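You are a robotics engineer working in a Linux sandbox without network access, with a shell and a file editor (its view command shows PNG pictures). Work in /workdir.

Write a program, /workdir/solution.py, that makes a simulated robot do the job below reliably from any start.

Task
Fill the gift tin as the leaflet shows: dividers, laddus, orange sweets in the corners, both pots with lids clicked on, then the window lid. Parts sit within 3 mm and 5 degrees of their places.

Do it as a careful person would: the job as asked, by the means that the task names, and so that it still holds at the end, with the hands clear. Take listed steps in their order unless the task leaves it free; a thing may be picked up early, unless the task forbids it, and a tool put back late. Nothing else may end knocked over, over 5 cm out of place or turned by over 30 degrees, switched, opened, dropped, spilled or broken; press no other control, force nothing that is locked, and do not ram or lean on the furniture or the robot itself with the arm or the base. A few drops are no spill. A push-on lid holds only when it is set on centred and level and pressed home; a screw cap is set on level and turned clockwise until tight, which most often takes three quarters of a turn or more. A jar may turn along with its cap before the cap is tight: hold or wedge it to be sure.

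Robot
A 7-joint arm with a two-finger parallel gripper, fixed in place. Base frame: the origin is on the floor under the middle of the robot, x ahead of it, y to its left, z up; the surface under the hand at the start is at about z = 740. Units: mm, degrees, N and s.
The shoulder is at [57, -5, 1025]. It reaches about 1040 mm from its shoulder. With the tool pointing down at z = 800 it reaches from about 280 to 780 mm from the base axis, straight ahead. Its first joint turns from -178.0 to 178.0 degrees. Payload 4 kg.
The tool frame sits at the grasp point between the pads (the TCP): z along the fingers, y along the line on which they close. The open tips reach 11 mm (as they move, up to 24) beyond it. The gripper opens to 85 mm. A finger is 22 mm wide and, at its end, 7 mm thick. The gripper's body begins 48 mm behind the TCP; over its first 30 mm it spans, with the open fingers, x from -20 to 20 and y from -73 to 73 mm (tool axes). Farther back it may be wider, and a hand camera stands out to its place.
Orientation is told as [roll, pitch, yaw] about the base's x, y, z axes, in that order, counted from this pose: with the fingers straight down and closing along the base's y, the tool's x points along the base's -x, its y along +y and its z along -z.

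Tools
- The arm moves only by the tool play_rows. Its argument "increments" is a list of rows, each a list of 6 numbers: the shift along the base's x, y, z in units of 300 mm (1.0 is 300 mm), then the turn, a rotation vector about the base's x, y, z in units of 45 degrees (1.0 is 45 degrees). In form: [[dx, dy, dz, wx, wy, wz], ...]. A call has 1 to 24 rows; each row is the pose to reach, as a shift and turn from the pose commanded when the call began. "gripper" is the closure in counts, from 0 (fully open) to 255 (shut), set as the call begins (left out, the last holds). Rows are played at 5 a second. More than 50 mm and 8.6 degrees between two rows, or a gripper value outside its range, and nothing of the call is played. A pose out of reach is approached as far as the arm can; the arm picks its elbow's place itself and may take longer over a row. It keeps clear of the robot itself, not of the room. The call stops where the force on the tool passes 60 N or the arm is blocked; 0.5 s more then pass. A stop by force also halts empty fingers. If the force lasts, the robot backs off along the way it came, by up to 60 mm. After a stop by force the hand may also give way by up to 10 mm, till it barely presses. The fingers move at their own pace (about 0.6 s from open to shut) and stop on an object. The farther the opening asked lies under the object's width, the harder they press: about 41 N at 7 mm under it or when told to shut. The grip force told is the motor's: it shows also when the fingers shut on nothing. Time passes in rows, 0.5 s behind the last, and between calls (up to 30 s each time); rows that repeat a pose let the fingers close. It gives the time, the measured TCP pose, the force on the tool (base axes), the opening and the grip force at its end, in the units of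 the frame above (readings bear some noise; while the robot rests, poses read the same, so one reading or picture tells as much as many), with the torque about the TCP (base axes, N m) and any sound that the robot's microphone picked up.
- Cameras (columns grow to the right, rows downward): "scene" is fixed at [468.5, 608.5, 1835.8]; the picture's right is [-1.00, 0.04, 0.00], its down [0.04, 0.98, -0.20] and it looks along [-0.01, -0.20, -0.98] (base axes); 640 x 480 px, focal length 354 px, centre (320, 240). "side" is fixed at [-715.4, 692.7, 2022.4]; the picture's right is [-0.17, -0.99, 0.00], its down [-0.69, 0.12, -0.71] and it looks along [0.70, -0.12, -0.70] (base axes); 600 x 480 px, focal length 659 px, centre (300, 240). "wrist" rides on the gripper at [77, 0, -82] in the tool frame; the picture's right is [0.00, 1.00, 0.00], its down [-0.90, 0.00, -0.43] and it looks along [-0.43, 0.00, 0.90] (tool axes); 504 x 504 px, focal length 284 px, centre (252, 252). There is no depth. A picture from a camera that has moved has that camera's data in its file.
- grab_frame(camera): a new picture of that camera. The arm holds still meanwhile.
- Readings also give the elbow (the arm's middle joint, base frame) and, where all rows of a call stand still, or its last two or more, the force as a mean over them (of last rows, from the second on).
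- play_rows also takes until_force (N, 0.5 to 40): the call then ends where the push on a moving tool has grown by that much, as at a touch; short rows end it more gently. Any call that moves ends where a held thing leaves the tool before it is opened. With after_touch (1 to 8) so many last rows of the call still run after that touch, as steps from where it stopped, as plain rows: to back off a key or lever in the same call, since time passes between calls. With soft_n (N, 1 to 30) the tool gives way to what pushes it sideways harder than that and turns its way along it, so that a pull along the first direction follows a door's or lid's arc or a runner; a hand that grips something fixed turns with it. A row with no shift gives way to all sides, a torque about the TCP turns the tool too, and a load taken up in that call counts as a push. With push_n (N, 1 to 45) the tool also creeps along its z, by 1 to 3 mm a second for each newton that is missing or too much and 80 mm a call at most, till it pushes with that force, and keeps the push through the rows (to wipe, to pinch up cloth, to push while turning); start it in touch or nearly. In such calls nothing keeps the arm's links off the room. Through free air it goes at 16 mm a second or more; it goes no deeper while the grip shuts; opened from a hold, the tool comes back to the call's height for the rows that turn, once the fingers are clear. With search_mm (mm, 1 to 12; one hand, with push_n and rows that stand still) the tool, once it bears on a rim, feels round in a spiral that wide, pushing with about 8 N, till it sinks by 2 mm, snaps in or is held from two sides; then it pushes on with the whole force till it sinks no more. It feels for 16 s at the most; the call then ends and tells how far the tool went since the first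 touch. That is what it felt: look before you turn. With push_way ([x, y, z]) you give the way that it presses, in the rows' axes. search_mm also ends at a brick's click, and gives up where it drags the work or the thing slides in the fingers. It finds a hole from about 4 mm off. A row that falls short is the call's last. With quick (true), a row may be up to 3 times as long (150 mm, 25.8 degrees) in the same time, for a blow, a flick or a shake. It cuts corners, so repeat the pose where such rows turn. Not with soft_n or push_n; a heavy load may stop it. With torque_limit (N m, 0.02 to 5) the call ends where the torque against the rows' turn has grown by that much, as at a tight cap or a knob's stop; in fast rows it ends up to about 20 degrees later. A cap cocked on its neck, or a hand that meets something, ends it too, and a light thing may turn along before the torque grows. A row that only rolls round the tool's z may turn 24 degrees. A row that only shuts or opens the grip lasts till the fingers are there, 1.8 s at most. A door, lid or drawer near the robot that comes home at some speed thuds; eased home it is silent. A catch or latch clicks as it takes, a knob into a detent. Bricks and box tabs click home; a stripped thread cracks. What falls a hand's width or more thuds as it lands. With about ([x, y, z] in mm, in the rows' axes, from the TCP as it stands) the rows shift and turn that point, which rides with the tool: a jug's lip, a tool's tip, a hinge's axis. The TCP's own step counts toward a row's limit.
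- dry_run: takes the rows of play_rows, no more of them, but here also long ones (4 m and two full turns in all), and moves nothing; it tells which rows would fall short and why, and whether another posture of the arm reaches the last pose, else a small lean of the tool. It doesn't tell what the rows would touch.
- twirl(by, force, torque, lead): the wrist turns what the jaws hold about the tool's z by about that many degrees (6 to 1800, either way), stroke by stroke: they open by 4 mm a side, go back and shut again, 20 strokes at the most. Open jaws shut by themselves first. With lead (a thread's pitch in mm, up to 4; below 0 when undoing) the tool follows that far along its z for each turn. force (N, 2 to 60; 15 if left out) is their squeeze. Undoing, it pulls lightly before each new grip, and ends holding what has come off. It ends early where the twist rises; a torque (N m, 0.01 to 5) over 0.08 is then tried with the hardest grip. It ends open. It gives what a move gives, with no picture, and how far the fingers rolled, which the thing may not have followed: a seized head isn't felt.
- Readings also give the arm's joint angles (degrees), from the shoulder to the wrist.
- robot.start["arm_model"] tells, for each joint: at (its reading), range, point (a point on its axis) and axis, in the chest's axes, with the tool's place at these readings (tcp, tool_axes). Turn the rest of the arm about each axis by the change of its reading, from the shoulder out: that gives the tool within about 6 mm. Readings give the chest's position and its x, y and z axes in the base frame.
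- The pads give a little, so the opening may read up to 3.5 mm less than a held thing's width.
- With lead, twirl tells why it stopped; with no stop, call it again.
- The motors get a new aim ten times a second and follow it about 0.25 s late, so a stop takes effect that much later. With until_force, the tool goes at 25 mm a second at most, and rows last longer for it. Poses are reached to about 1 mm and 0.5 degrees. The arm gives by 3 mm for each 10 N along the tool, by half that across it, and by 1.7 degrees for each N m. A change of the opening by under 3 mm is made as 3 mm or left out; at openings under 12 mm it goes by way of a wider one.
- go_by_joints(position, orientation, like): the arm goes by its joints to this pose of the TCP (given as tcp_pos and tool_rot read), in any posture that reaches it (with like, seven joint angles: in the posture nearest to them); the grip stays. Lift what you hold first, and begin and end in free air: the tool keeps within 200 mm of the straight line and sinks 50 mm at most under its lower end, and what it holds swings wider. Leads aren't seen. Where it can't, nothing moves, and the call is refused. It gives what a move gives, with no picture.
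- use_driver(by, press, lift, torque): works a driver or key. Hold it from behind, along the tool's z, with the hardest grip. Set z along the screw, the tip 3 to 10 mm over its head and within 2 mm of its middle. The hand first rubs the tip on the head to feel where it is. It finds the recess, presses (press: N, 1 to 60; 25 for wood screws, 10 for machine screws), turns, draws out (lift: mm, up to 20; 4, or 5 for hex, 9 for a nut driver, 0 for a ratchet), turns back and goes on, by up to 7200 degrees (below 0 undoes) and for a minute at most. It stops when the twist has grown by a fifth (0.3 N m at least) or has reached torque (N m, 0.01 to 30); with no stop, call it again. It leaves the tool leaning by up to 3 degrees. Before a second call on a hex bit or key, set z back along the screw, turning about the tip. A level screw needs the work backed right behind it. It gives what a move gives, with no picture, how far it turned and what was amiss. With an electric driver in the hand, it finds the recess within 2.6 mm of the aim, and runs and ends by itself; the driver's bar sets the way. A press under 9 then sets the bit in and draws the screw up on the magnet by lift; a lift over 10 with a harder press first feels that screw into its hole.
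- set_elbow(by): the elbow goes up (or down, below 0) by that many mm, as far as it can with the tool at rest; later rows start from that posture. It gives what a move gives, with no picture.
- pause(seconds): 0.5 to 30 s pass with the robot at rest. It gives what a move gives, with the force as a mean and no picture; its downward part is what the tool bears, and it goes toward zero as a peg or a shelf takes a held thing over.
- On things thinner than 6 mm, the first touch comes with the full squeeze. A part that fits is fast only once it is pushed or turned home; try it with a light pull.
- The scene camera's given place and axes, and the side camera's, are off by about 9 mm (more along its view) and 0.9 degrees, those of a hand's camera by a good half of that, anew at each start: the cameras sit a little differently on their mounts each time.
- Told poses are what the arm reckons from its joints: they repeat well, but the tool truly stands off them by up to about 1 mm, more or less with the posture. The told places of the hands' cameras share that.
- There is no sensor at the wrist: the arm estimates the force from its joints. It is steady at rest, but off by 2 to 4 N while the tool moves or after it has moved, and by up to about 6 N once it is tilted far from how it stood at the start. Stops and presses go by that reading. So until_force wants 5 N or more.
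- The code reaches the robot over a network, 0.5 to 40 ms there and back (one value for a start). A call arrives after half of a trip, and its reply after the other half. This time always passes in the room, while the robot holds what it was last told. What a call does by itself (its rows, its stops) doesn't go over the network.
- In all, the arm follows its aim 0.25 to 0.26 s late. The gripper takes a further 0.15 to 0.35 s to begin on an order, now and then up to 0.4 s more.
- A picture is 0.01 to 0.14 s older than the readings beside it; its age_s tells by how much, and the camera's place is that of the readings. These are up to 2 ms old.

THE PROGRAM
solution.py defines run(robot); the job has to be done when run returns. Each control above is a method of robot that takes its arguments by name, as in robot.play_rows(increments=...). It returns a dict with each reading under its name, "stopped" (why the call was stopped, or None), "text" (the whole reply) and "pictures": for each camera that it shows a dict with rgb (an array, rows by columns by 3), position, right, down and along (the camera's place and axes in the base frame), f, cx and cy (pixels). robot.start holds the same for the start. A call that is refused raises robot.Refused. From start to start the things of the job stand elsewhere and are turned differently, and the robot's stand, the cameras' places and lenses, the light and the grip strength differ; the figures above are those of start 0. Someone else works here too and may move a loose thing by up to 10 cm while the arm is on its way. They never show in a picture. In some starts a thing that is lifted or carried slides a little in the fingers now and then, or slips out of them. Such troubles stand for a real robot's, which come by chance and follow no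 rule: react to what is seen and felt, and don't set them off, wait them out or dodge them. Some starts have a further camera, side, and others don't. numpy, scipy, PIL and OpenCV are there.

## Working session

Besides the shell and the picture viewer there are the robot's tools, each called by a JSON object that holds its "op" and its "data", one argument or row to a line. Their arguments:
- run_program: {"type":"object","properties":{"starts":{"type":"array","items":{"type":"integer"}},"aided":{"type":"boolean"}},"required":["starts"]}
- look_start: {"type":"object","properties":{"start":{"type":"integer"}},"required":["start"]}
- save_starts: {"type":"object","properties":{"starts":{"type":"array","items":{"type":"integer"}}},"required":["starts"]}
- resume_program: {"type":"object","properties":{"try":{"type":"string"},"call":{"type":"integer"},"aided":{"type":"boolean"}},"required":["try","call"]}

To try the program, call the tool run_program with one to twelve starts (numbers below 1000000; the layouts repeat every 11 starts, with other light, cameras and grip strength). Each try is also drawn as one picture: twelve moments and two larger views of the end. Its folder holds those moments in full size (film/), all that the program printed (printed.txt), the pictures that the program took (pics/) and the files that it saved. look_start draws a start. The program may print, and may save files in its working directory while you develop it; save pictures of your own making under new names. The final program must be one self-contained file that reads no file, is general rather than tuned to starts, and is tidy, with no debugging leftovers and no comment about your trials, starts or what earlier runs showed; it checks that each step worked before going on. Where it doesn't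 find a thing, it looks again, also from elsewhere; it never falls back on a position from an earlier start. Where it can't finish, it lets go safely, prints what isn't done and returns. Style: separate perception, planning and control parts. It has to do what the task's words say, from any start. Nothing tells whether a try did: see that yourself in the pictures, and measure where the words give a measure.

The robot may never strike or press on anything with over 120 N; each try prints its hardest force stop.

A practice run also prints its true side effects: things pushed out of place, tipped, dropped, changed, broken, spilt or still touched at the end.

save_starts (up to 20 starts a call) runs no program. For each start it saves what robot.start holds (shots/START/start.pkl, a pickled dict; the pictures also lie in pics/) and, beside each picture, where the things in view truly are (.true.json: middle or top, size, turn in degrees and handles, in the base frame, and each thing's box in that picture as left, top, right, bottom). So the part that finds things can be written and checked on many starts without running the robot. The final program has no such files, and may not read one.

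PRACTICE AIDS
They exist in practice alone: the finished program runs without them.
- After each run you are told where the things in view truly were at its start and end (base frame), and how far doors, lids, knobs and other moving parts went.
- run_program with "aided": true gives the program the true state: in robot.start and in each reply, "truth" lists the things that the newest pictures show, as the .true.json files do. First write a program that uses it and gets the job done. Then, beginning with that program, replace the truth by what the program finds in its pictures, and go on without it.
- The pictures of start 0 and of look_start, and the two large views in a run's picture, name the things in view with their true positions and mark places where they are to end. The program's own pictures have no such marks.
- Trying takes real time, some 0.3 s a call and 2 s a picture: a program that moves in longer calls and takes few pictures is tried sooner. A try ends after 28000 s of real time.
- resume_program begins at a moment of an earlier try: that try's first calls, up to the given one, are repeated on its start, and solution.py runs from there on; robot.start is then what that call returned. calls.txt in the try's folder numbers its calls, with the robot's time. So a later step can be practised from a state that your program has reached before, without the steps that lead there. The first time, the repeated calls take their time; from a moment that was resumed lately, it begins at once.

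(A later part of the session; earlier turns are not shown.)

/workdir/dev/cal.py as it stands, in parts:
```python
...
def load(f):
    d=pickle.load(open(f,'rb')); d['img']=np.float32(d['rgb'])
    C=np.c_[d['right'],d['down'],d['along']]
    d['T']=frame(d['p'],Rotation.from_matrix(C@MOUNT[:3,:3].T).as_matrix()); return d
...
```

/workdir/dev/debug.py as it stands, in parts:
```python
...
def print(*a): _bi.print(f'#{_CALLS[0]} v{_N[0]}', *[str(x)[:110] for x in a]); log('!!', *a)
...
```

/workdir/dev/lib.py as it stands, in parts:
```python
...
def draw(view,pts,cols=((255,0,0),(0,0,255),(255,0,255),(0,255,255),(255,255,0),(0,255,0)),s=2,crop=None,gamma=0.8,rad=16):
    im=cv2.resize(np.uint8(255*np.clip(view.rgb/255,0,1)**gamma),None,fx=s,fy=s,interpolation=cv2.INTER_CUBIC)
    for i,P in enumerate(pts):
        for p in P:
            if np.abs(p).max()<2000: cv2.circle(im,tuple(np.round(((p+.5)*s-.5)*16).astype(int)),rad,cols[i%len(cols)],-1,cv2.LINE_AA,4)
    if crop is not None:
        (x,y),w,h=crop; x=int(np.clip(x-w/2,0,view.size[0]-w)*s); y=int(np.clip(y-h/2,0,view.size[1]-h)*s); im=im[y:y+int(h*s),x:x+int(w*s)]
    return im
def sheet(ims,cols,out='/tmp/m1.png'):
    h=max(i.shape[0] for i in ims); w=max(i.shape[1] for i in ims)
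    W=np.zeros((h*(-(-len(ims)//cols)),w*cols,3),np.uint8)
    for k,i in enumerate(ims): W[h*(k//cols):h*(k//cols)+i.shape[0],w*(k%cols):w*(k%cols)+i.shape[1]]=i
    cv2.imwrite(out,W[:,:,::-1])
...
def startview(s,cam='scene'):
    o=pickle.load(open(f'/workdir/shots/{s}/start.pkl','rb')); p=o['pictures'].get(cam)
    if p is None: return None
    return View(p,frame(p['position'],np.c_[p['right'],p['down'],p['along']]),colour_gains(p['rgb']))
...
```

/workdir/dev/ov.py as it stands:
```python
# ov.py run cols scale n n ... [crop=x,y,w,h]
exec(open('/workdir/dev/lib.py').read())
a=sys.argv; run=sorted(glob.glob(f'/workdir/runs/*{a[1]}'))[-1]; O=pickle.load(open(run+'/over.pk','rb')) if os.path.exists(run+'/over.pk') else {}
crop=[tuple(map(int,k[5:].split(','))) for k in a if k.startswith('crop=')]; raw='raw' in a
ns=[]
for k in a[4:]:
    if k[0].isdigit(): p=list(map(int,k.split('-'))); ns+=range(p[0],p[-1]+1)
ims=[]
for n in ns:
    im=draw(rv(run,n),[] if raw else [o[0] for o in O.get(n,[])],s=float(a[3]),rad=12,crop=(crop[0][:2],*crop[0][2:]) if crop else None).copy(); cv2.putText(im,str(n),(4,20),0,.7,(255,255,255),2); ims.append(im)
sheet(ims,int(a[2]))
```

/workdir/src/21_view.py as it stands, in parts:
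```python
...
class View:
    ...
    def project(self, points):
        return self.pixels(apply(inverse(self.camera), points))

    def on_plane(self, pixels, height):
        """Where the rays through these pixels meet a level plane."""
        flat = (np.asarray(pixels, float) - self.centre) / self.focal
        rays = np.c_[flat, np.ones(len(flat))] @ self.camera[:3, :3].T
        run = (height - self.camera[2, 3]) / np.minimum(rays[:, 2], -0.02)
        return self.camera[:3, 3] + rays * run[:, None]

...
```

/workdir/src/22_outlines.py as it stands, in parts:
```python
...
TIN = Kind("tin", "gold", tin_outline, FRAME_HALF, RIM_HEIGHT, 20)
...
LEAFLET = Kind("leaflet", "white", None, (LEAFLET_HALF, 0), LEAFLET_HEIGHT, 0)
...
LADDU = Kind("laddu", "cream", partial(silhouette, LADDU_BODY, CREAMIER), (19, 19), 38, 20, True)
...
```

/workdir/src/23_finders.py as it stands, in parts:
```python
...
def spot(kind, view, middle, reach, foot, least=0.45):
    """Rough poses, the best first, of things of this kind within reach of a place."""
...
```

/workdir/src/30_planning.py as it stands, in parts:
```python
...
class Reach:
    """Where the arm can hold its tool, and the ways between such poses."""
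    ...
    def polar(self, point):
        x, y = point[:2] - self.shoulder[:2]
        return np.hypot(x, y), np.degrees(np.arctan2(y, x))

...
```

```bash
cd /workdir; grep -v '\.fit' runs/009_start3/log.txt | cut -c1-210 | sed -n 1,140p
```

```text
   #1 n=24 z=1038.3 e[0.2 0.2 -0.1 -0.4 0.0 -0.1] F[3 -1 1] gap 85.2/85 g0 q[-52 14 -65 101 14 74 12] 
   #2 n=5 z=1040.4 e[-0.1 0.1 0.4 0.2 -0.2 0.2] F[1 -1 0] gap 85.2/85 g0 q[-51 10 -59 102 8 73 -9] 
   picture 1 scene call#3 by f survey overviews
   #4 n=8 z=893.6 e[0.6 0.4 -0.3 0.3 0.4 0.0] F[0 0 0] gap 85.2/85 g0 q[-35 40 -40 91 34 50 -27] 
   picture 2 wrist call#6 by survey calibrate look
   #7 n=15 z=897.0 e[0.1 0.4 0.3 -0.3 0.0 0.1] F[0 0 -2] gap 85.2/85 g0 q[-9 47 -14 64 20 72 -107] 
   picture 3 wrist call#9 by survey calibrate look
   #10 n=24 z=897.0 e[-0.3 -0.4 0.3 0.0 -0.1 -0.1] F[1 1 0] gap 85.2/85 g0 q[-41 55 -57 69 39 71 42] 
   #11 n=5 z=896.6 e[0.0 -0.3 -0.1 0.0 -0.2 0.3] F[2 -1 -1] gap 85.2/85 g0 q[-42 60 -61 63 42 79 71] 
   picture 4 wrist call#13 by survey calibrate look
   fit tin v2 x[-1.0 -0.3 0.6 0.0 0.0 1.6] 272/276 c0.00 at [636.2 -100.9 740.6] 89.6
   #14 n=18 z=900.1 e[0.0 1.2 -0.1 0.0 0.1 -0.3] F[0 0 -1] gap 85.2/85 g0 q[-44 49 -36 68 31 62 -20] 
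   picture 5 wrist call#16 by survey scan look
   fit rack v5 x[0.1 1.4 0.0 0.0 0.0 0.6] 72/80 c0.00 at [648.1 -316.5 740.4] 0.6
   #17 n=13 z=949.9 e[-1.0 -0.4 0.0 0.0 0.0 0.0] F[2 0 0] gap 85.2/85 g0 q[-1 56 -42 46 36 78 -16] 
   picture 6 wrist call#19 by survey scan look
   #20 n=16 z=950.4 e[-0.5 -0.3 0.5 -0.1 0.0 0.1] F[1 2 -1] gap 85.2/85 g0 q[-70 23 -39 103 21 50 -19] 
   picture 7 wrist call#22 by survey scan look
   #23 n=15 z=949.7 e[0.0 0.2 -0.2 -0.1 0.3 -0.2] F[0 -1 -1] gap 85.2/85 g0 q[-6 38 -50 86 35 61 -28] 
   picture 8 wrist call#25 by survey scan look
   #26 n=12 z=933.6 e[-0.2 -0.2 -0.6 0.2 0.0 -0.1] F[2 2 -2] gap 85.2/85 g0 q[-16 63 -39 34 40 64 -13] 
   picture 9 wrist call#28 by survey scan look
   fit window lid v9 x[-1.3 -0.1 0.0 0.0 0.0 -0.9] 178/183 c0.95 at [934.7 -98.0 740.4] -0.9
mount [1.11 -1.38 4.14 -0.01 0.32 -0.32] tin [636.3 -101.2 740.4] 89.8
  part short divider [648.7 -370.5 752.4] 1
  part short divider [648.4 -343.5 752.4] 1
  part short divider [648.1 -316.5 752.4] 1
  part long divider [647.9 -289.5 752.4] 1
  part long divider [647.6 -262.6 752.4] 1
  part pot lid [509.6 -459.3 740.4] 113
  part pot [736.2 214.7 744.4] 113
  part pot [762.3 152.9 744.4] 113
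  part laddu [621.1 311.9 744.4] 113
  part laddu [610.6 161.7 744.4] 113
  part laddu [636.7 99.8 744.4] 113
  part laddu [647.2 250.1 744.4] 113
  part orange sweet [699.1 126.5 744.4] 113
  part orange sweet [673.0 188.3 744.4] 113
  part orange sweet [709.7 276.5 744.4] 113
  part orange sweet [683.6 338.1 744.4] 113
  part pot lid [411.5 -323.1 740.4] 113
  part laddu [584.4 223.6 744.4] 113
  part laddu [558.4 285.4 744.4] 113
  part window lid [934.7 -98.0 740.4] -1
===== long divider 0 t=64
  plan 1.2 at [647.9 -289.5 752.4] lean 0 twist 26 spin 0 side 0 stretch 678
   #29 n=9 z=846.7 e[0.2 -0.8 1.1 0.1 -0.4 0.2] F[2 -1 -1] gap 85.2/85 g0 q[-37 66 -40 42 37 81 12] 
   picture 10 wrist call#31 by f transfer approach
   fit long divider v10 x[-0.1 0.4 0.0 0.0 0.0 0.0] 86/88 c0.60 at [647.7 -289.2 752.4] 0.5
  plan 1.2 at [647.7 -289.2 752.4] lean 0 twist 26 spin 0 side -0 stretch 678
   #32 n=1 z=830.5 e[0.4 0.3 -0.1 0.1 0.2 -0.2] F[0 1 -1] gap 16.1/16 g0 q[-37 67 -41 42 38 80 11] 
   #33 n=15 until=7 z=785.2 e[-0.3 -0.3 -0.4 0.1 0.3 -0.2] F[2 0 1] gap 16.1/16 g0 q[-37 70 -40 45 39 75 10] 
   #34 n=3 z=785.6 e[-0.3 -0.2 0.1 0.1 -0.4 -0.2] F[2 0 1] gap 2.8/0 g28 q[-38 70 -40 46 39 74 10] 
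   #35 n=4 z=836.4 e[-0.1 -0.2 0.4 0.0 0.1 -0.1] F[0 0 0] gap 2.8/0 g29 q[-37 67 -40 42 37 80 11] 
   #36 n=19 z=813.1 e[0.1 0.5 -0.1 -0.1 -0.2 0.2] F[1 0 0] gap 2.8/0 g29 q[-36 61 -58 79 52 68 62] 
   picture 11 wrist call#38 by f transfer set_in
   fit tin v11 x[0.4 0.2 0.0 0.0 0.0 0.0] 136/152 c0.00 at [636.1 -100.8 740.4] 89.8
   fit long divider v11 x[0.2 0.0 0.0 0.0 0.0 -0.2] 48/48 c0.00 at [611.1 -100.7 780.4] 89.8
   #39 n=1 z=811.2 e[0.2 0.2 0.0 -0.1 -0.2 0.1] F[2 1 1] gap 2.8/0 g29 q[-36 61 -57 79 52 68 62] 
   #40 n=22 until=6.0 z=790.7 e[0.4 0.2 11.5 -0.2 -0.2 0.1] F[0 0 2] gap 2.8/0 g29 q[-35 62 -56 80 54 66 62] stopped in row 19: touch
   #41 n=3 push_=12 searc=3 z=782.5 e[-2.3 -1.2 -8.2 3.2 -0.3 0.1] F[1 -1 1] gap 2.8/0 g29 q[-38 64 -56 80 52 64 64] stopped in row 3: it sank and bears again, or is held from two sides the tool went since the 
  seat True [-2.2 -1.2 -0.7 3.1 -0.4 0.2]
   #42 n=3 z=782.5 e[0.0 -0.9 0.0 0.0 -0.2 0.1] F[1 -1 1] gap 12.1/12 g0 q[-38 64 -56 80 52 64 64] 
   #43 n=4 z=827.2 e[0.5 -1.1 0.0 0.0 -0.2 0.1] F[2 -1 -1] gap 12.1/12 g0 q[-38 60 -58 78 49 68 66] 
   #44 n=1 z=843.1 e[0.2 -0.8 0.6 -0.1 -0.4 0.2] F[0 0 -1] gap 85.2/85 g0 q[-38 59 -59 78 48 69 67] 
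   picture 12 wrist call#46 by f transfer check
   fit tin v12 x[-0.6 1.2 0.0 0.0 0.0 0.0] 148/212 c0.00 at [634.9 -101.4 740.4] 89.8
   fit long divider v12 x[0.1 0.3 0.1 0.0 0.0 0.2] 88/88 c0.00 at [609.1 -101.2 750.1] 89.9
===== long divider 1 t=98
  plan 1.2 at [647.6 -262.6 752.4] lean 0 twist 24 spin 0 side 0 stretch 666
   #47 n=15 z=845.3 e[-0.1 -0.6 -0.3 0.2 -0.2 0.1] F[0 0 0] gap 85.2/85 g0 q[-36 64 -39 46 35 78 9] 
   picture 13 wrist call#49 by f transfer approach
   fit long divider v13 x[-0.2 0.3 0.0 0.0 0.0 -0.1] 86/88 c0.57 at [647.4 -262.2 752.4] 0.5
  plan 1.2 at [647.4 -262.2 752.4] lean 0 twist 24 spin 0 side 0 stretch 666
   #50 n=1 z=829.9 e[-0.1 -0.3 -0.7 0.2 -0.1 -0.1] F[1 0 1] gap 16.1/16 g0 q[-36 65 -38 47 35 77 8] 
   #51 n=15 until=7 z=785.3 e[-0.5 0.1 -0.3 -0.2 0.1 -0.1] F[1 0 2] gap 16.1/16 g0 q[-36 68 -38 50 38 72 6] 
   #52 n=3 z=785.2 e[0.7 0.2 -0.3 -0.1 0.1 -0.1] F[2 -1 1] gap 2.8/0 g28 q[-36 68 -38 49 38 72 6] 
   #53 n=4 z=835.5 e[0.2 0.2 0.2 -0.1 0.0 -0.1] F[0 0 -2] gap 2.8/0 g29 q[-36 64 -39 47 36 78 8] 
   #54 n=19 z=812.7 e[0.4 -0.5 -0.1 -0.1 -0.1 0.0] F[2 1 2] gap 2.8/0 g29 q[-30 64 -54 67 50 72 68] 
   picture 14 wrist call#56 by f transfer set_in
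   fit tin v14 x[0.2 -0.1 0.0 0.0 0.0 0.0] 82/127 c0.00 at [635.0 -101.3 740.4] 89.8
   fit long divider v14 x[-0.1 0.1 0.0 0.0 0.0 -0.1] 48/48 c0.81 at [660.7 -102.3 780.1] 89.6
   #57 n=1 z=810.7 e[-0.1 0.1 -0.1 -0.1 -0.1 -0.1] F[2 1 1] gap 2.8/0 g28 q[-30 64 -54 67 50 71 68] 
   #58 n=22 until=6.0 z=782.9 e[0.4 0.3 4.1 -0.2 -0.1 -0.1] F[2 1 1] gap 2.8/0 g28 q[-30 66 -54 68 52 69 66] stopped in row 22: touch
  seat True [0.4 0.3 0.1 -0.2 -0.1 -0.1]
   #59 n=3 z=782.7 e[0.3 0.2 -0.2 -0.1 -0.1 0.4] F[2 1 1] gap 12.1/12 g0 q[-30 66 -54 68 52 69 67] 
   #60 n=4 z=827.1 e[0.2 -0.4 0.4 -0.1 -0.1 0.3] F[0 1 -2] gap 12.1/12 g0 q[-30 63 -55 66 50 73 69] 
   #61 n=1 z=842.8 e[0.0 -0.2 0.0 0.1 0.4 0.0] F[0 0 -2] gap 85.2/85 g0 q[-30 62 -55 64 48 76 70] 
   picture 15 wrist call#63 by f transfer check
   fit tin v15 x[0.1 -0.3 0.0 0.0 0.0 0.0] 142/213 c0.00 at [635.3 -101.2 740.4] 89.8
   fit long divider v15 x[0.0 -0.3 0.1 0.0 0.0 0.2] 88/88 c0.94 at [661.1 -101.3 750.1] 90.0
===== short divider 0 t=127
  plan 0.4 at [648.7 -370.5 752.4] lean 0 twist 33 spin 180 side 0 stretch 699
   #64 n=15 z=844.9 e[-0.6 -0.1 -0.7 0.2 -0.1 0.0] F[0 1 0] gap 85.2/85 g0 q[-41 70 -40 31 37 86 22] 
   picture 16 wrist call#66 by f transfer approach
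   fit short divider v16 x[0.0 0.2 0.0 0.0 0.0 -0.1] 80/88 c1.00 at [648.7 -370.4 752.4] 0.5
  plan 0.4 at [648.7 -370.4 752.4] lean 0 twist 33 spin 180 side 0 stretch 699
   #67 n=1 z=830.7 e[-0.3 0.0 0.1 0.1 0.0 0.1] F[1 0 -1] gap 16.1/16 g0 q[-41 70 -40 32 37 84 22] 
   #68 n=16 until=7 z=785.3 e[-0.1 -0.3 -0.3 0.1 0.1 0.1] F[0 -1 2] gap 16.1/16 g0 q[-41 73 -39 35 37 79 21] 
   #69 n=3 z=785.2 e[-0.1 -0.1 -0.3 0.1 0.1 0.1] F[0 -2 1] gap 2.8/0 g29 q[-41 73 -39 35 37 79 21] 
   #70 n=4 z=835.6 e[0.3 -0.5 0.3 0.0 0.0 0.1] F[0 -2 -3] gap 2.8/0 g29 q[-41 71 -41 31 38 85 22] 
   #71 n=12 z=812.9 e[-0.1 0.6 0.1 0.0 -0.1 0.2] F[-1 0 1] gap 2.8/0 g29 q[-30 57 -41 73 38 64 -14] 
   picture 17 wrist call#73 by f transfer set_in
   fit tin v17 x[-1.0 -0.6 0.0 0.0 0.0 0.0] 92/106 c0.00 at [635.9 -102.2 740.4] 89.8
   fit short divider v17 x[-0.2 0.0 -0.3 0.0 0.0 0.2] 52/52 c0.85 at [635.3 -101.0 780.2] 0.1
   #74 n=1 z=810.9 e[0.2 0.2 -0.2 0.1 -0.2 -0.1] F[-2 0 2] gap 2.8/0 g29 q[-29 57 -41 72 38 64 -15] 
   #75 n=22 until=6.0 z=804.4 e[0.2 0.4 25.3 0.0 -0.4 -0.1] F[0 0 1] gap 2.8/0 g29 q[-29 58 -40 73 38 62 -15] stopped in row 9: touch
   #76 n=3 push_=12 searc=3 z=795.9 e[1.8 1.1 -8.5 -0.2 -3.2 -0.6] F[0 1 0] gap 2.8/0 g29 q[-30 56 -39 77 39 57 -17] stopped in row 3: it sank and bears again, or is held from two sides the tool went since the 
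   #77 n=3 push_=12 searc=3 z=796.1 e[3.2 -0.3 0.2 0.2 0.1 2.6] F[0 3 -1] gap 2.8/0 g29 q[-30 57 -39 76 38 57 -13] stopped in row 3: it sank and bears again, or is held from two sides the tool went since the fi
   #78 n=3 push_=12 searc=3 z=795.4 e[-0.5 0.1 -0.6 0.4 1.3 -2.1] F[-4 1 8] gap 2.8/0 g29 q[-28 57 -36 74 35 58 -13]  the tool went since the first touch: [-0.7, 0.4, -0.6]
   #79 n=3 push_=12 searc=3 z=794.9 e[-2.0 0.9 -0.9 0.0 0.9 0.1] F[-4 -2 7] gap 2.8/0 g29 q[-27 56 -34 75 33 57 -12]  the tool went since the first touch: [-1.6, 0.9, -0.6]
  seat False [2.9 1.3 11.8 0.2 -2.0 0.4]
   #80 n=2 z=795.2 e[0.3 1.8 -5.9 -0.1 0.5 -0.3] F[-1 -3 -1] gap 3.1/0 g28 q[-27 56 -34 74 33 58 -12] 
   #81 n=2 z=799.4 e[0.3 1.9 -0.5 0.1 0.6 -0.4] F[0 -3 -2] gap 2.8/0 g29 q[-27 56 -34 74 33 58 -12] 
   #82 n=4 z=837.4 e[0.2 1.1 -0.2 0.6 -0.1 -0.3] F[0 1 -2] gap 2.8/0 g29 q[-28 53 -36 73 30 62 -11] 
   #83 n=5 z=813.1 e[0.5 -0.2 0.0 0.1 -0.1 0.0] F[0 -1 2] gap 2.8/0 g29 q[-27 55 -34 72 31 62 -11] 
   picture 18 wrist call#85 by f transfer set_in
   fit tin v18 x[1.4 0.0 0.0 0.0 0.0 0.0] 92/124 c0.00 at [635.9 -100.7 740.4] 89.8
   fit short divider v18 x[0.7 0.0 0.6 0.0 0.0 0.1] 44/52 c0.71 at [637.3 -102.4 781.0] -0.2
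   #86 n=1 z=810.4 e[0.0 0.4 -0.1 0.1 -0.1 0.0] F[2 -1 2] gap 2.8/0 g29 q[-27 55 -34 73 31 61 -11] 
   #87 n=22 until=6.0 z=804.7 e[0.4 0.2 26.2 0.1 -0.1 0.0] F[0 0 2] gap 2.8/0 g29 q[-26 56 -34 73 31 61 -11] stopped in row 8: touch
   #88 n=3 push_=12 searc=3 z=799.2 e[5.0 6.1 -5.5 -0.1 -1.0 0.0] F[-2 -1 0] gap 2.8/0 g29 q[-25 56 -32 74 31 59 -12] stopped in row 3: it sank and bears again, or is held from two sides the tool went since the
   #89 n=3 push_=12 searc=3 z=798.7 e[-1.3 0.8 -0.5 -0.5 -1.4 1.5] F[2 -2 8] gap 2.8/0 g28 q[-24 55 -30 75 30 57 -10]  the tool went since the first touch: [-1.5, 0.6, -0.6]
   #90 n=3 push_=12 searc=3 z=798.1 e[-3.5 -1.2 -1.0 0.0 -0.1 3.8] F[5 2 8] gap 3.1/0 g29 q[-25 54 -30 76 28 56 -5]  the tool went since the first touch: [-2.8, -1.8, -0.4]
   #91 n=3 push_=12 searc=3 z=798.8 e[8.3 -3.3 0.0 0.1 0.4 4.1] F[0 4 5] gap 2.8/0 g29 q[-24 55 -30 73 28 58 0]  the tool went since the first touch: [8.6, -2.5, 0.9]
  seat False [9.5 2.8 16.3 0.1 -1.4 9.4]
   #92 n=2 z=799.8 e[-1.9 -3.7 -4.6 -0.3 0.5 -0.3] F[1 1 -3] gap 2.8/0 g28 q[-24 55 -30 72 28 58 0] 
   #93 n=2 z=804.5 e[0.6 0.7 0.7 -0.3 0.5 -0.3] F[0 -1 -3] gap 2.8/0 g29 q[-24 55 -30 72 28 59 0] 
   #94 n=3 z=836.9 e[-0.1 0.1 0.0 -0.2 0.3 -0.3] F[-1 0 -2] gap 2.8/0 g29 q[-24 53 -30 70 27 63 1] 
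   #95 n=6 z=812.4 e[0.2 0.5 -0.1 0.2 0.3 0.0] F[1 0 1] gap 2.8/0 g29 q[-24 54 -27 72 25 60 -7] 
   picture 19 wrist call#97 by f transfer set_in
   fit tin v19 x[-1.3 -0.3 0.0 0.0 0.0 0.0] 77/106 c0.00 at [636.2 -102.0 740.4] 89.8
   fit short divider v19 x[-0.3 0.0 0.6 0.0 0.0 0.0] 40/52 c0.82 at [635.7 -100.3 780.7] -0.2
   #98 n=1 z=810.1 e[-0.6 0.1 0.2 0.2 0.3 0.0] F[2 -1 1] gap 2.8/0 g29 q[-24 54 -27 72 25 60 -7] 
   #99 n=22 until=6.0 z=793.0 e[0.1 0.1 15.1 0.2 0.4 0.0] F[1 0 2] gap 2.8/0 g28 q[-23 55 -26 73 25 58 -7] stopped in row 16: touch
   #100 n=3 push_=12 searc=3 z=792.2 e[0.3 1.9 -0.8 -0.4 0.3 0.2] F[-1 -1 7] gap 3.1/0 g29 q[-22 55 -25 73 24 58 -6]  the tool went since the first touch: [0.2, 1.7, -0.5]
   #101 n=3 push_=12 searc=3 z=792.4 e[-1.2 -0.2 -0.4 -0.1 -0.4 0.2] F[1 1 -1] gap 2.8/0 g28 q[-22 54 -24 74 24 56 -6] stopped in row 3: it sank and bears again, or is held from two sides the tool went since th
   #102 n=3 push_=12 searc=3 z=791.5 e[-0.7 -2.4 -1.2 0.0 0.4 0.3] F[3 2 10] gap 3.1/0 g29 q[-22 55 -23 73 22 58 -5]  the tool went since the first touch: [0.0, -2.6, -0.8]
   #103 n=3 push_=12 searc=3 z=791.3 e[2.0 2.9 -1.0 -0.1 1.0 -0.1] F[0 1 2] gap 2.8/0 g29 q[-21 55 -22 72 22 59 -5] stopped in row 3: it sank and bears again, or is held from two sides the tool went since the f
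  seat False [1.5 2.3 9.4 -0.2 1.2 0.1]
```

View /workdir/start0/pics/000_side.png

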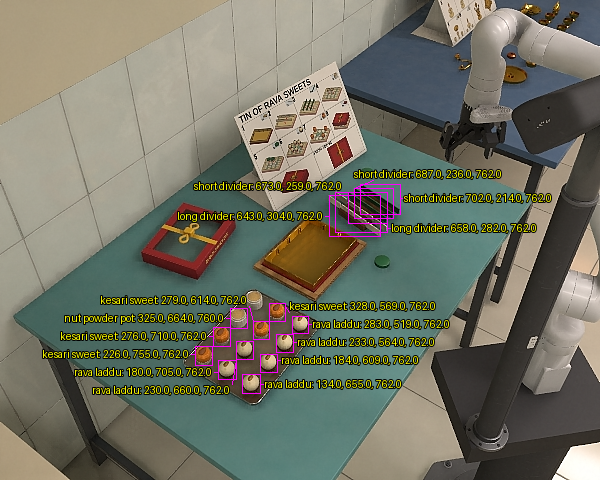

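```bash
cd /workdir; python dev/ov.py 009_start3 2 2 11 17 raw
```

```text
(no output)
```

View /tmp/m1.png

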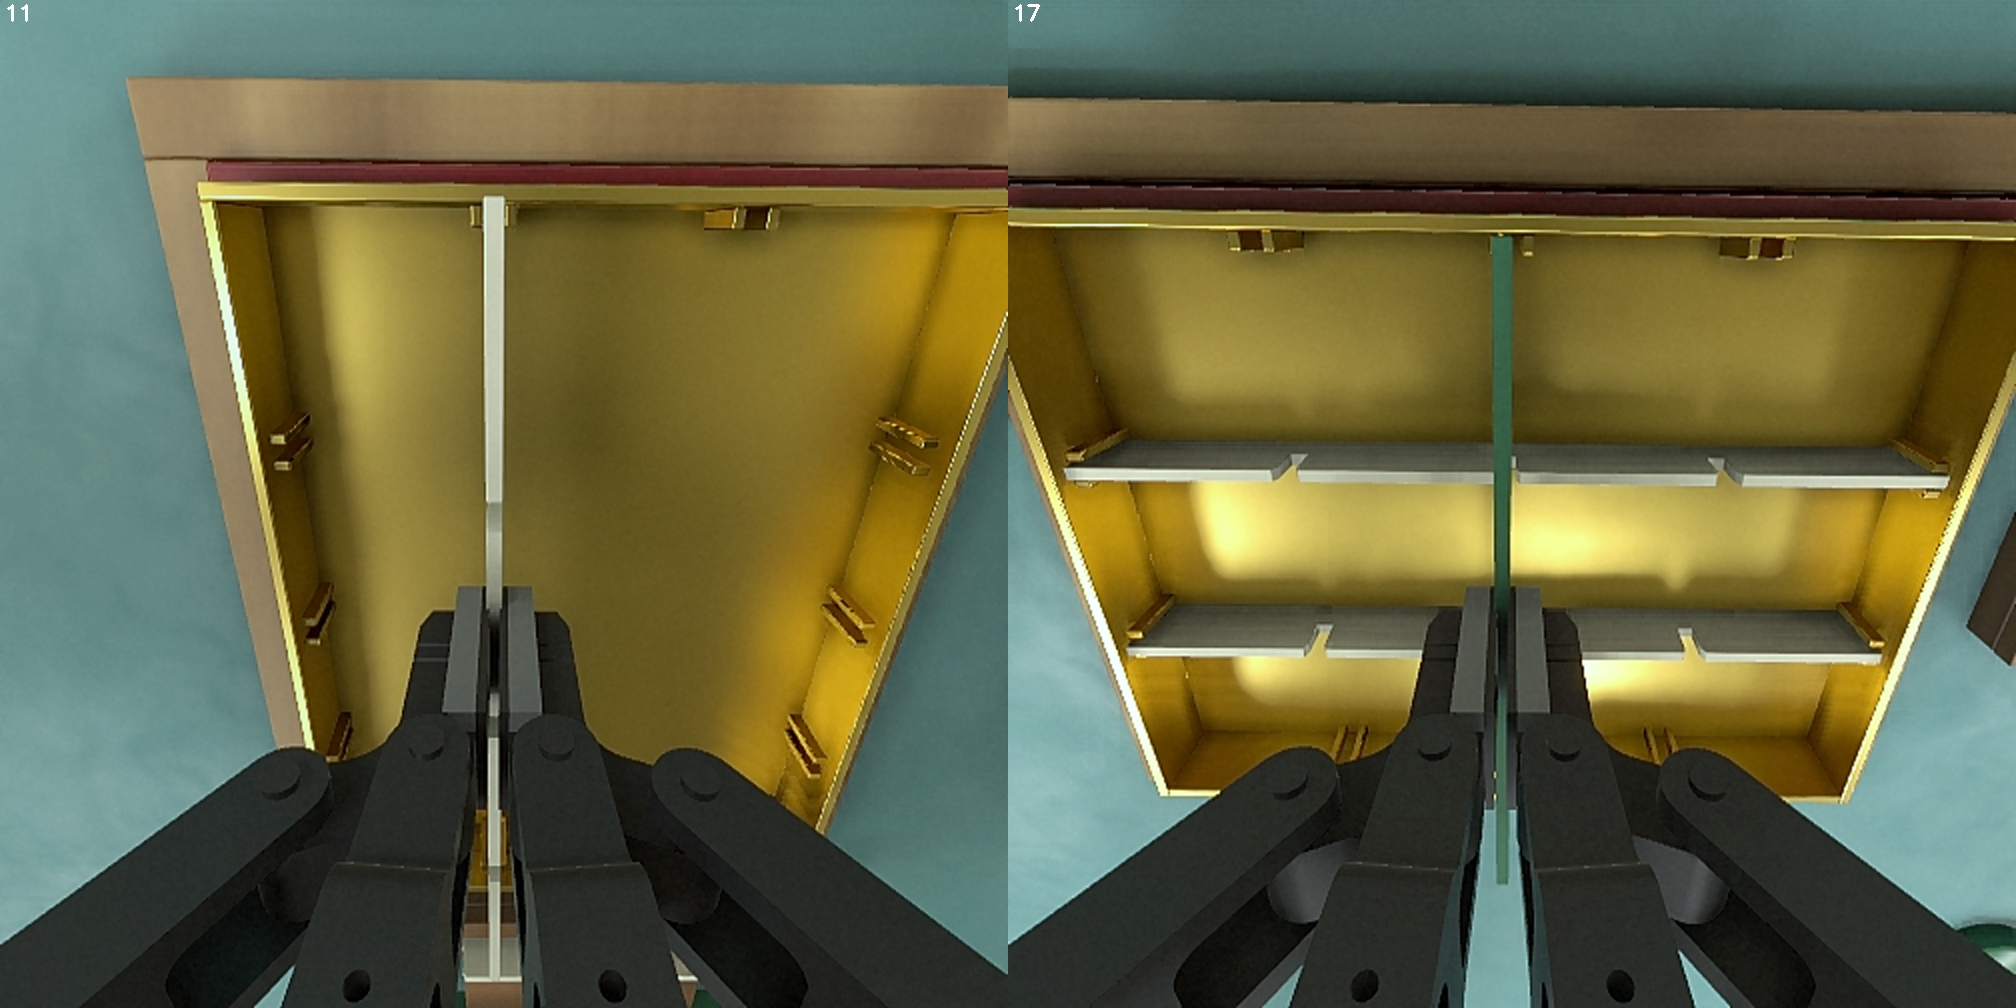

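```bash
cd /workdir; cat runs/009_start4/log.txt | cut -c1-250; cat runs/009_start4/calls.txt | cut -c1-300; python - <<'P'
exec(open('/workdir/dev/lib.py').read())
import json
for s in range(20):
    o=pickle.load(open(f'shots/{s}/start.pkl','rb')); r=Reach(o)
    v=startview(s); t=spot(TIN,v,r.shoulder,1200,740); l=spot(LEAFLET,v,r.shoulder,1200,740)
    sw=spot(LADDU,v,r.shoulder,1100,740)
    print(s,np.round(r.shoulder),'tcp',np.round(r.polar(np.array(o['tcp_pos']))),o['tcp_pos'][2],o['tool_rot'],'q',np.round(o['joint angles']),'elbow',np.round(o['elbow']),'tin',[np.round(r.polar(p[:3,3])) for p in t[:1]],'leaf',len(l), 'side' in o['pictures'], [int(r.polar(p[:3,3])[1]) for p in sw])
P
```

```text
   #1 n=13 z=997.1 e[-32.6 136.0 -42.9 0.0 0.0 76.5] F[-1 2 0] gap 85.1/85 g0 q[95 25 -13 84 6 71 72] stopped in row 1: the arm was blocked (arm near the robot's body) stops so far: 1
!! Giving up: stopped in row 1: the arm was blocked (arm near the robot's body); the commanded pose is now the measured one. Not done: long divider, short divider, pot, pot lid, laddu, orange sweet, window lid
   #2 n=13 z=996.9 e[-32.6 136.1 -43.1 0.0 0.0 76.5] F[0 0 -2] gap 85.1/85 g0 q[95 25 -13 84 6 71 72] stopped in row 1: the arm was blocked (arm near the robot's body) stops so far: 2
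!! The hand can't be parked: stopped in row 1: the arm was blocked (arm near the robot's body); the commanded pose is now the measured one.
1 0.7 s play_rows
2 1.4 s play_rows
0 [  60.    0. 1025.] tcp [401.  14.] 1091.9 [0.0, 0.0, 0.0] q [-32.  25. -70.  83.  24.  88. 143.] elbow [ 204. -100. 1408.] tin [array([642.,  45.])] leaf 5 True [85, 74, 80, 77, 81, 68, 13, 35, 38, 28, 27, 38, 25, 18, 25, 19, 32]
1 [  60.   -0. 1025.] tcp [485.  15.] 1004.4 [0.0, 0.0, 0.0] q [-13.  34. -49.  79.  25.  78. 144.] elbow [ 283.  -58. 1377.] tin [array([589., -15.])] leaf 3 True [16, 24, 18, 4, 22, 11, -23, -25]
2 [  60.   -0. 1025.] tcp [401.  14.] 1091.7 [0.0, 0.0, 0.0] q [-32.  25. -70.  83.  24.  88. 143.] elbow [ 203. -100. 1408.] tin [array([601., -19.])] leaf 2 True [23, 17, 19, 3, 10, 14, -22, -25]
3 [  60.    0. 1025.] tcp [401.   1.] 1029.6 [0.0, -0.1, -0.4] q [-47.  48. -98.  92.  48.  94. 130.] elbow [ 262. -235. 1310.] tin [array([593., -10.])] leaf 2 True [22, 23, 16, 9, 29, 29, -18]
4 [  60.    0. 1025.] tcp [470. 104.] 997.0 [0.0, 0.0, 0.0] q [ 95.  25. -12.  84.   6.  71.  72.] elbow [  50.  176. 1407.] tin [array([638.,  53.])] leaf 3 True [87, 82, 88, 77, 92, 84, 47, 38, 28, 31, 44]
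5 [  60.   -0. 1025.] tcp [440.  75.] 1041.5 [0.0, 0.0, 0.0] q [ 75.  19.   1.  85.  -0.  77. 106.] elbow [ 100.  128. 1424.] tin [array([637.,  35.])] leaf 3 True [70, 62, 77, 68, 74, 55, 30, 27, 27, 25, 20, 25]
6 [  60.    0. 1025.] tcp [402.  18.] 1079.5 [-0.1, 0.1, 0.0] q [-26.  24. -66.  84.  22.  86. 140.] elbow [ 206.  -81. 1411.] tin [array([568.,  -9.])] leaf 4 True [33, 29, 16, 39, 35, 25, 20, -29, -27, 13, -38, -28, -21]
7 [  60.   -0. 1025.] tcp [489. -26.] 1038.9 [0.0, 0.0, -0.1] q [  -3.   28.   39.   76.  -18.   82. -139.] elbow [ 260.  -16. 1395.] tin [array([648., -18.])] leaf 2 True [5, 23, 18, 14, 19, 12, -20, -21, -24, -21, -28]
8 [  60.    0. 1025.] tcp [487. -41.] 1002.6 [0.0, 0.0, 0.0] q [ -35.   26.   10.   81.   -4.   74. -135.] elbow [ 211. -111. 1402.] tin [array([638.,  -8.])] leaf 3 True [28, 35, 20, 12, 26, 32, -15, -18, -15, -21]
9 [  60.    0. 1025.] tcp [472.  53.] 1018.6 [0.0, 0.0, 0.0] q [ 49.  24.  -6.  81.   3.  75. 125.] elbow [ 176.  124. 1410.] tin [array([628.,  43.])] leaf 4 True [79, 71, 82, 76, 74, 64, 33, 30, 21]
10 [  60.   -0. 1025.] tcp [431.  -7.] 1084.0 [0.0, 0.0, 0.0] q [  17.   18.   34.   81.  -10.   84. -163.] elbow [ 187.   31. 1425.] tin [array([620., -23.])] leaf 5 True [5, 11, -2, 13, 20, 17, -29, 3, -30, -30, -2, -24, -27, -32]
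11 [  60.    0. 1025.] tcp [423.  56.] 1040.8 [0.0, 0.0, 0.0] q [ 54.  16.  -1.  88.   0.  76. 124.] elbow [ 133.   94. 1428.] tin [array([639.,  44.])] leaf 4 True [66, 80, 83, 72, 75, 78, 28, 35, 25, 32]
12 [  60.    0. 1025.] tcp [484.   9.] 1015.2 [0.0, 0.1, 0.0] q [-21.  35. -55.  78.  28.  81. 147.] elbow [ 279.  -95. 1371.] tin [array([593., -14.])] leaf 2 True [18, 25, 23, 5, 12, 17, -17]
13 [  60.   -0. 1025.] tcp [396.  29.] 1079.5 [0.0, -0.1, 0.0] q [  0.  15. -38.  86.  10.  82. 141.] elbow [ 167.   -7. 1432.] tin [array([598., -20.])] leaf 3 True [11, 3, 17, 20, 14, 23, -30, -28, -30, -25, -33, -27, -32, -35]
14 [  60.    0. 1025.] tcp [439.  -4.] 998.1 [0.0, 0.0, 0.1] q [  43.   39.   82.   92.  -39.   83. -138.] elbow [ 263.  176. 1349.] tin [array([576., -10.])] leaf 2 True [23, 16, 23, 10, 30, 29, -18, -21]
15 [  60.    0. 1025.] tcp [420.  52.] 1036.6 [0.0, 0.0, 0.0] q [ 51.  16.  -2.  89.   1.  75. 127.] elbow [ 139.   88. 1429.] tin [array([650.,  52.])] leaf 6 True [83, 82, 87, 76, 91, 87, 45, 29, 42]
16 [  60.    0. 1025.] tcp [450.  -1.] 1003.5 [0.0, 0.0, -0.1] q [-38.  34. -62.  87.  30.  78. 154.] elbow [ 235. -149. 1377.] tin [array([657.,  35.])] leaf 4 True [76, 67, 73, 62, 54, 69, 26, 30, 24, 27]
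17 [  60.    0. 1025.] tcp [428.  12.] 1023.6 [0.0, 0.0, 0.0] q [-29.  31. -65.  88.  29.  80. 141.] elbow [ 242. -111. 1388.] tin [array([582., -11.])] leaf 5 True [23, 31, 38, 14, 27, 34, -28, -27, -21, -23, -32, -29, -33, -35, -30]
18 [  60.    0. 1025.] tcp [492.  33.] 1023.2 [0.0, 0.0, 0.0] q [ 23.  27. -16.  76.   8.  78. 141.] elbow [ 238.   69. 1400.] tin [array([665., -18.])] leaf 2 True [11, 22, 4, 16, 13, 17, -23]
19 [  60.    0. 1025.] tcp [488. -23.] 1008.9 [0.0, 0.0, 0.0] q [   1.   29.   40.   81.  -19.   77. -140.] elbow [ 268.   -3. 1391.] tin [array([646., -10.])] leaf 3 True [22, 17, 24, 31, 29, 9, 15, -24, -19, -26, 9, -25]
```

```bash
cd /workdir; python - <<'P'
exec(open('/workdir/dev/lib.py').read())
sheet([draw(startview(4),[],s=1.5),draw(startview(4,'side'),[],s=1.5)],2)
P
```

```text
(no output)
```

View /tmp/m1.png

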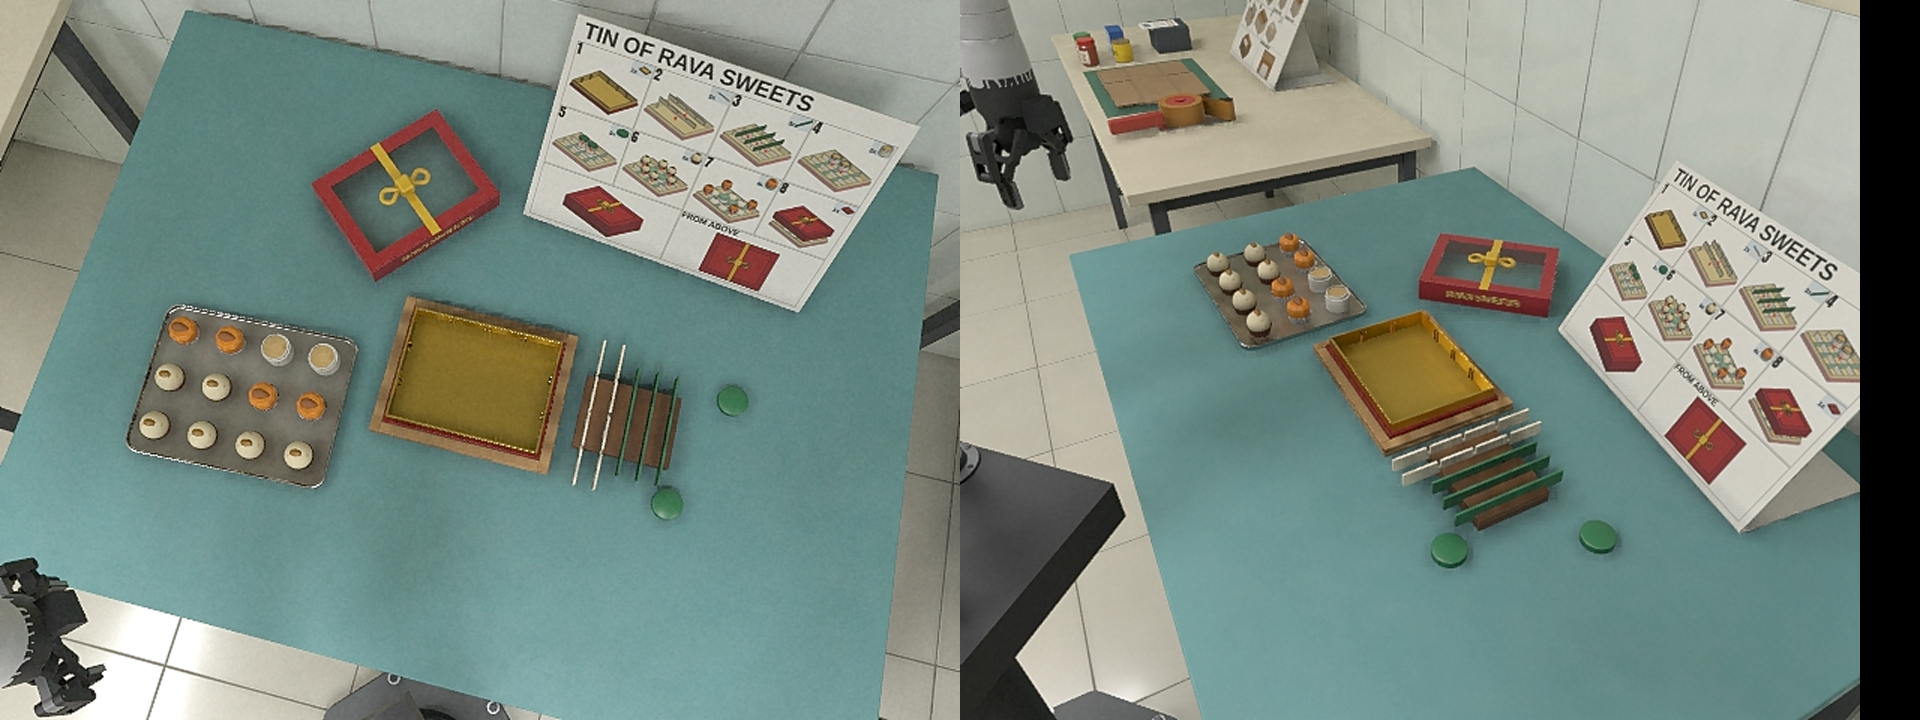

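```bash
cd /workdir; python - <<'P'
exec(open('/workdir/dev/lib.py').read())
v=startview(0,'side')
for z in (700,740,760,800): print(z,v.on_plane([(509,437)],z), v.on_plane([(540,385)],z))
p=v.on_plane([(509,437)],740)[0]
for z in (1000,1300,1400,1500,1600): print(z,v.project(np.r_[p[:2],z]))
sheet([draw(startview(s,'side'),[],s=1) for s in (0,1,2,3,5,6)],3)
P
```

```text
700 [[-70.73 118.49 700.  ]] [[ 43.6   -4.83 700.  ]]
740 [[-90.23 135.85 740.  ]] [[ 20.64  16.27 740.  ]]
760 [[-99.98 144.54 760.  ]] [[  9.16  26.82 760.  ]]
800 [[-119.48  161.91  800.  ]] [[-13.8   47.92 800.  ]]
1000 [540.21 366.13]
1300 [590.16 252.72]
1400 [611.76 203.68]
1500 [636.82 146.76]
1600 [666.26  79.91]
```

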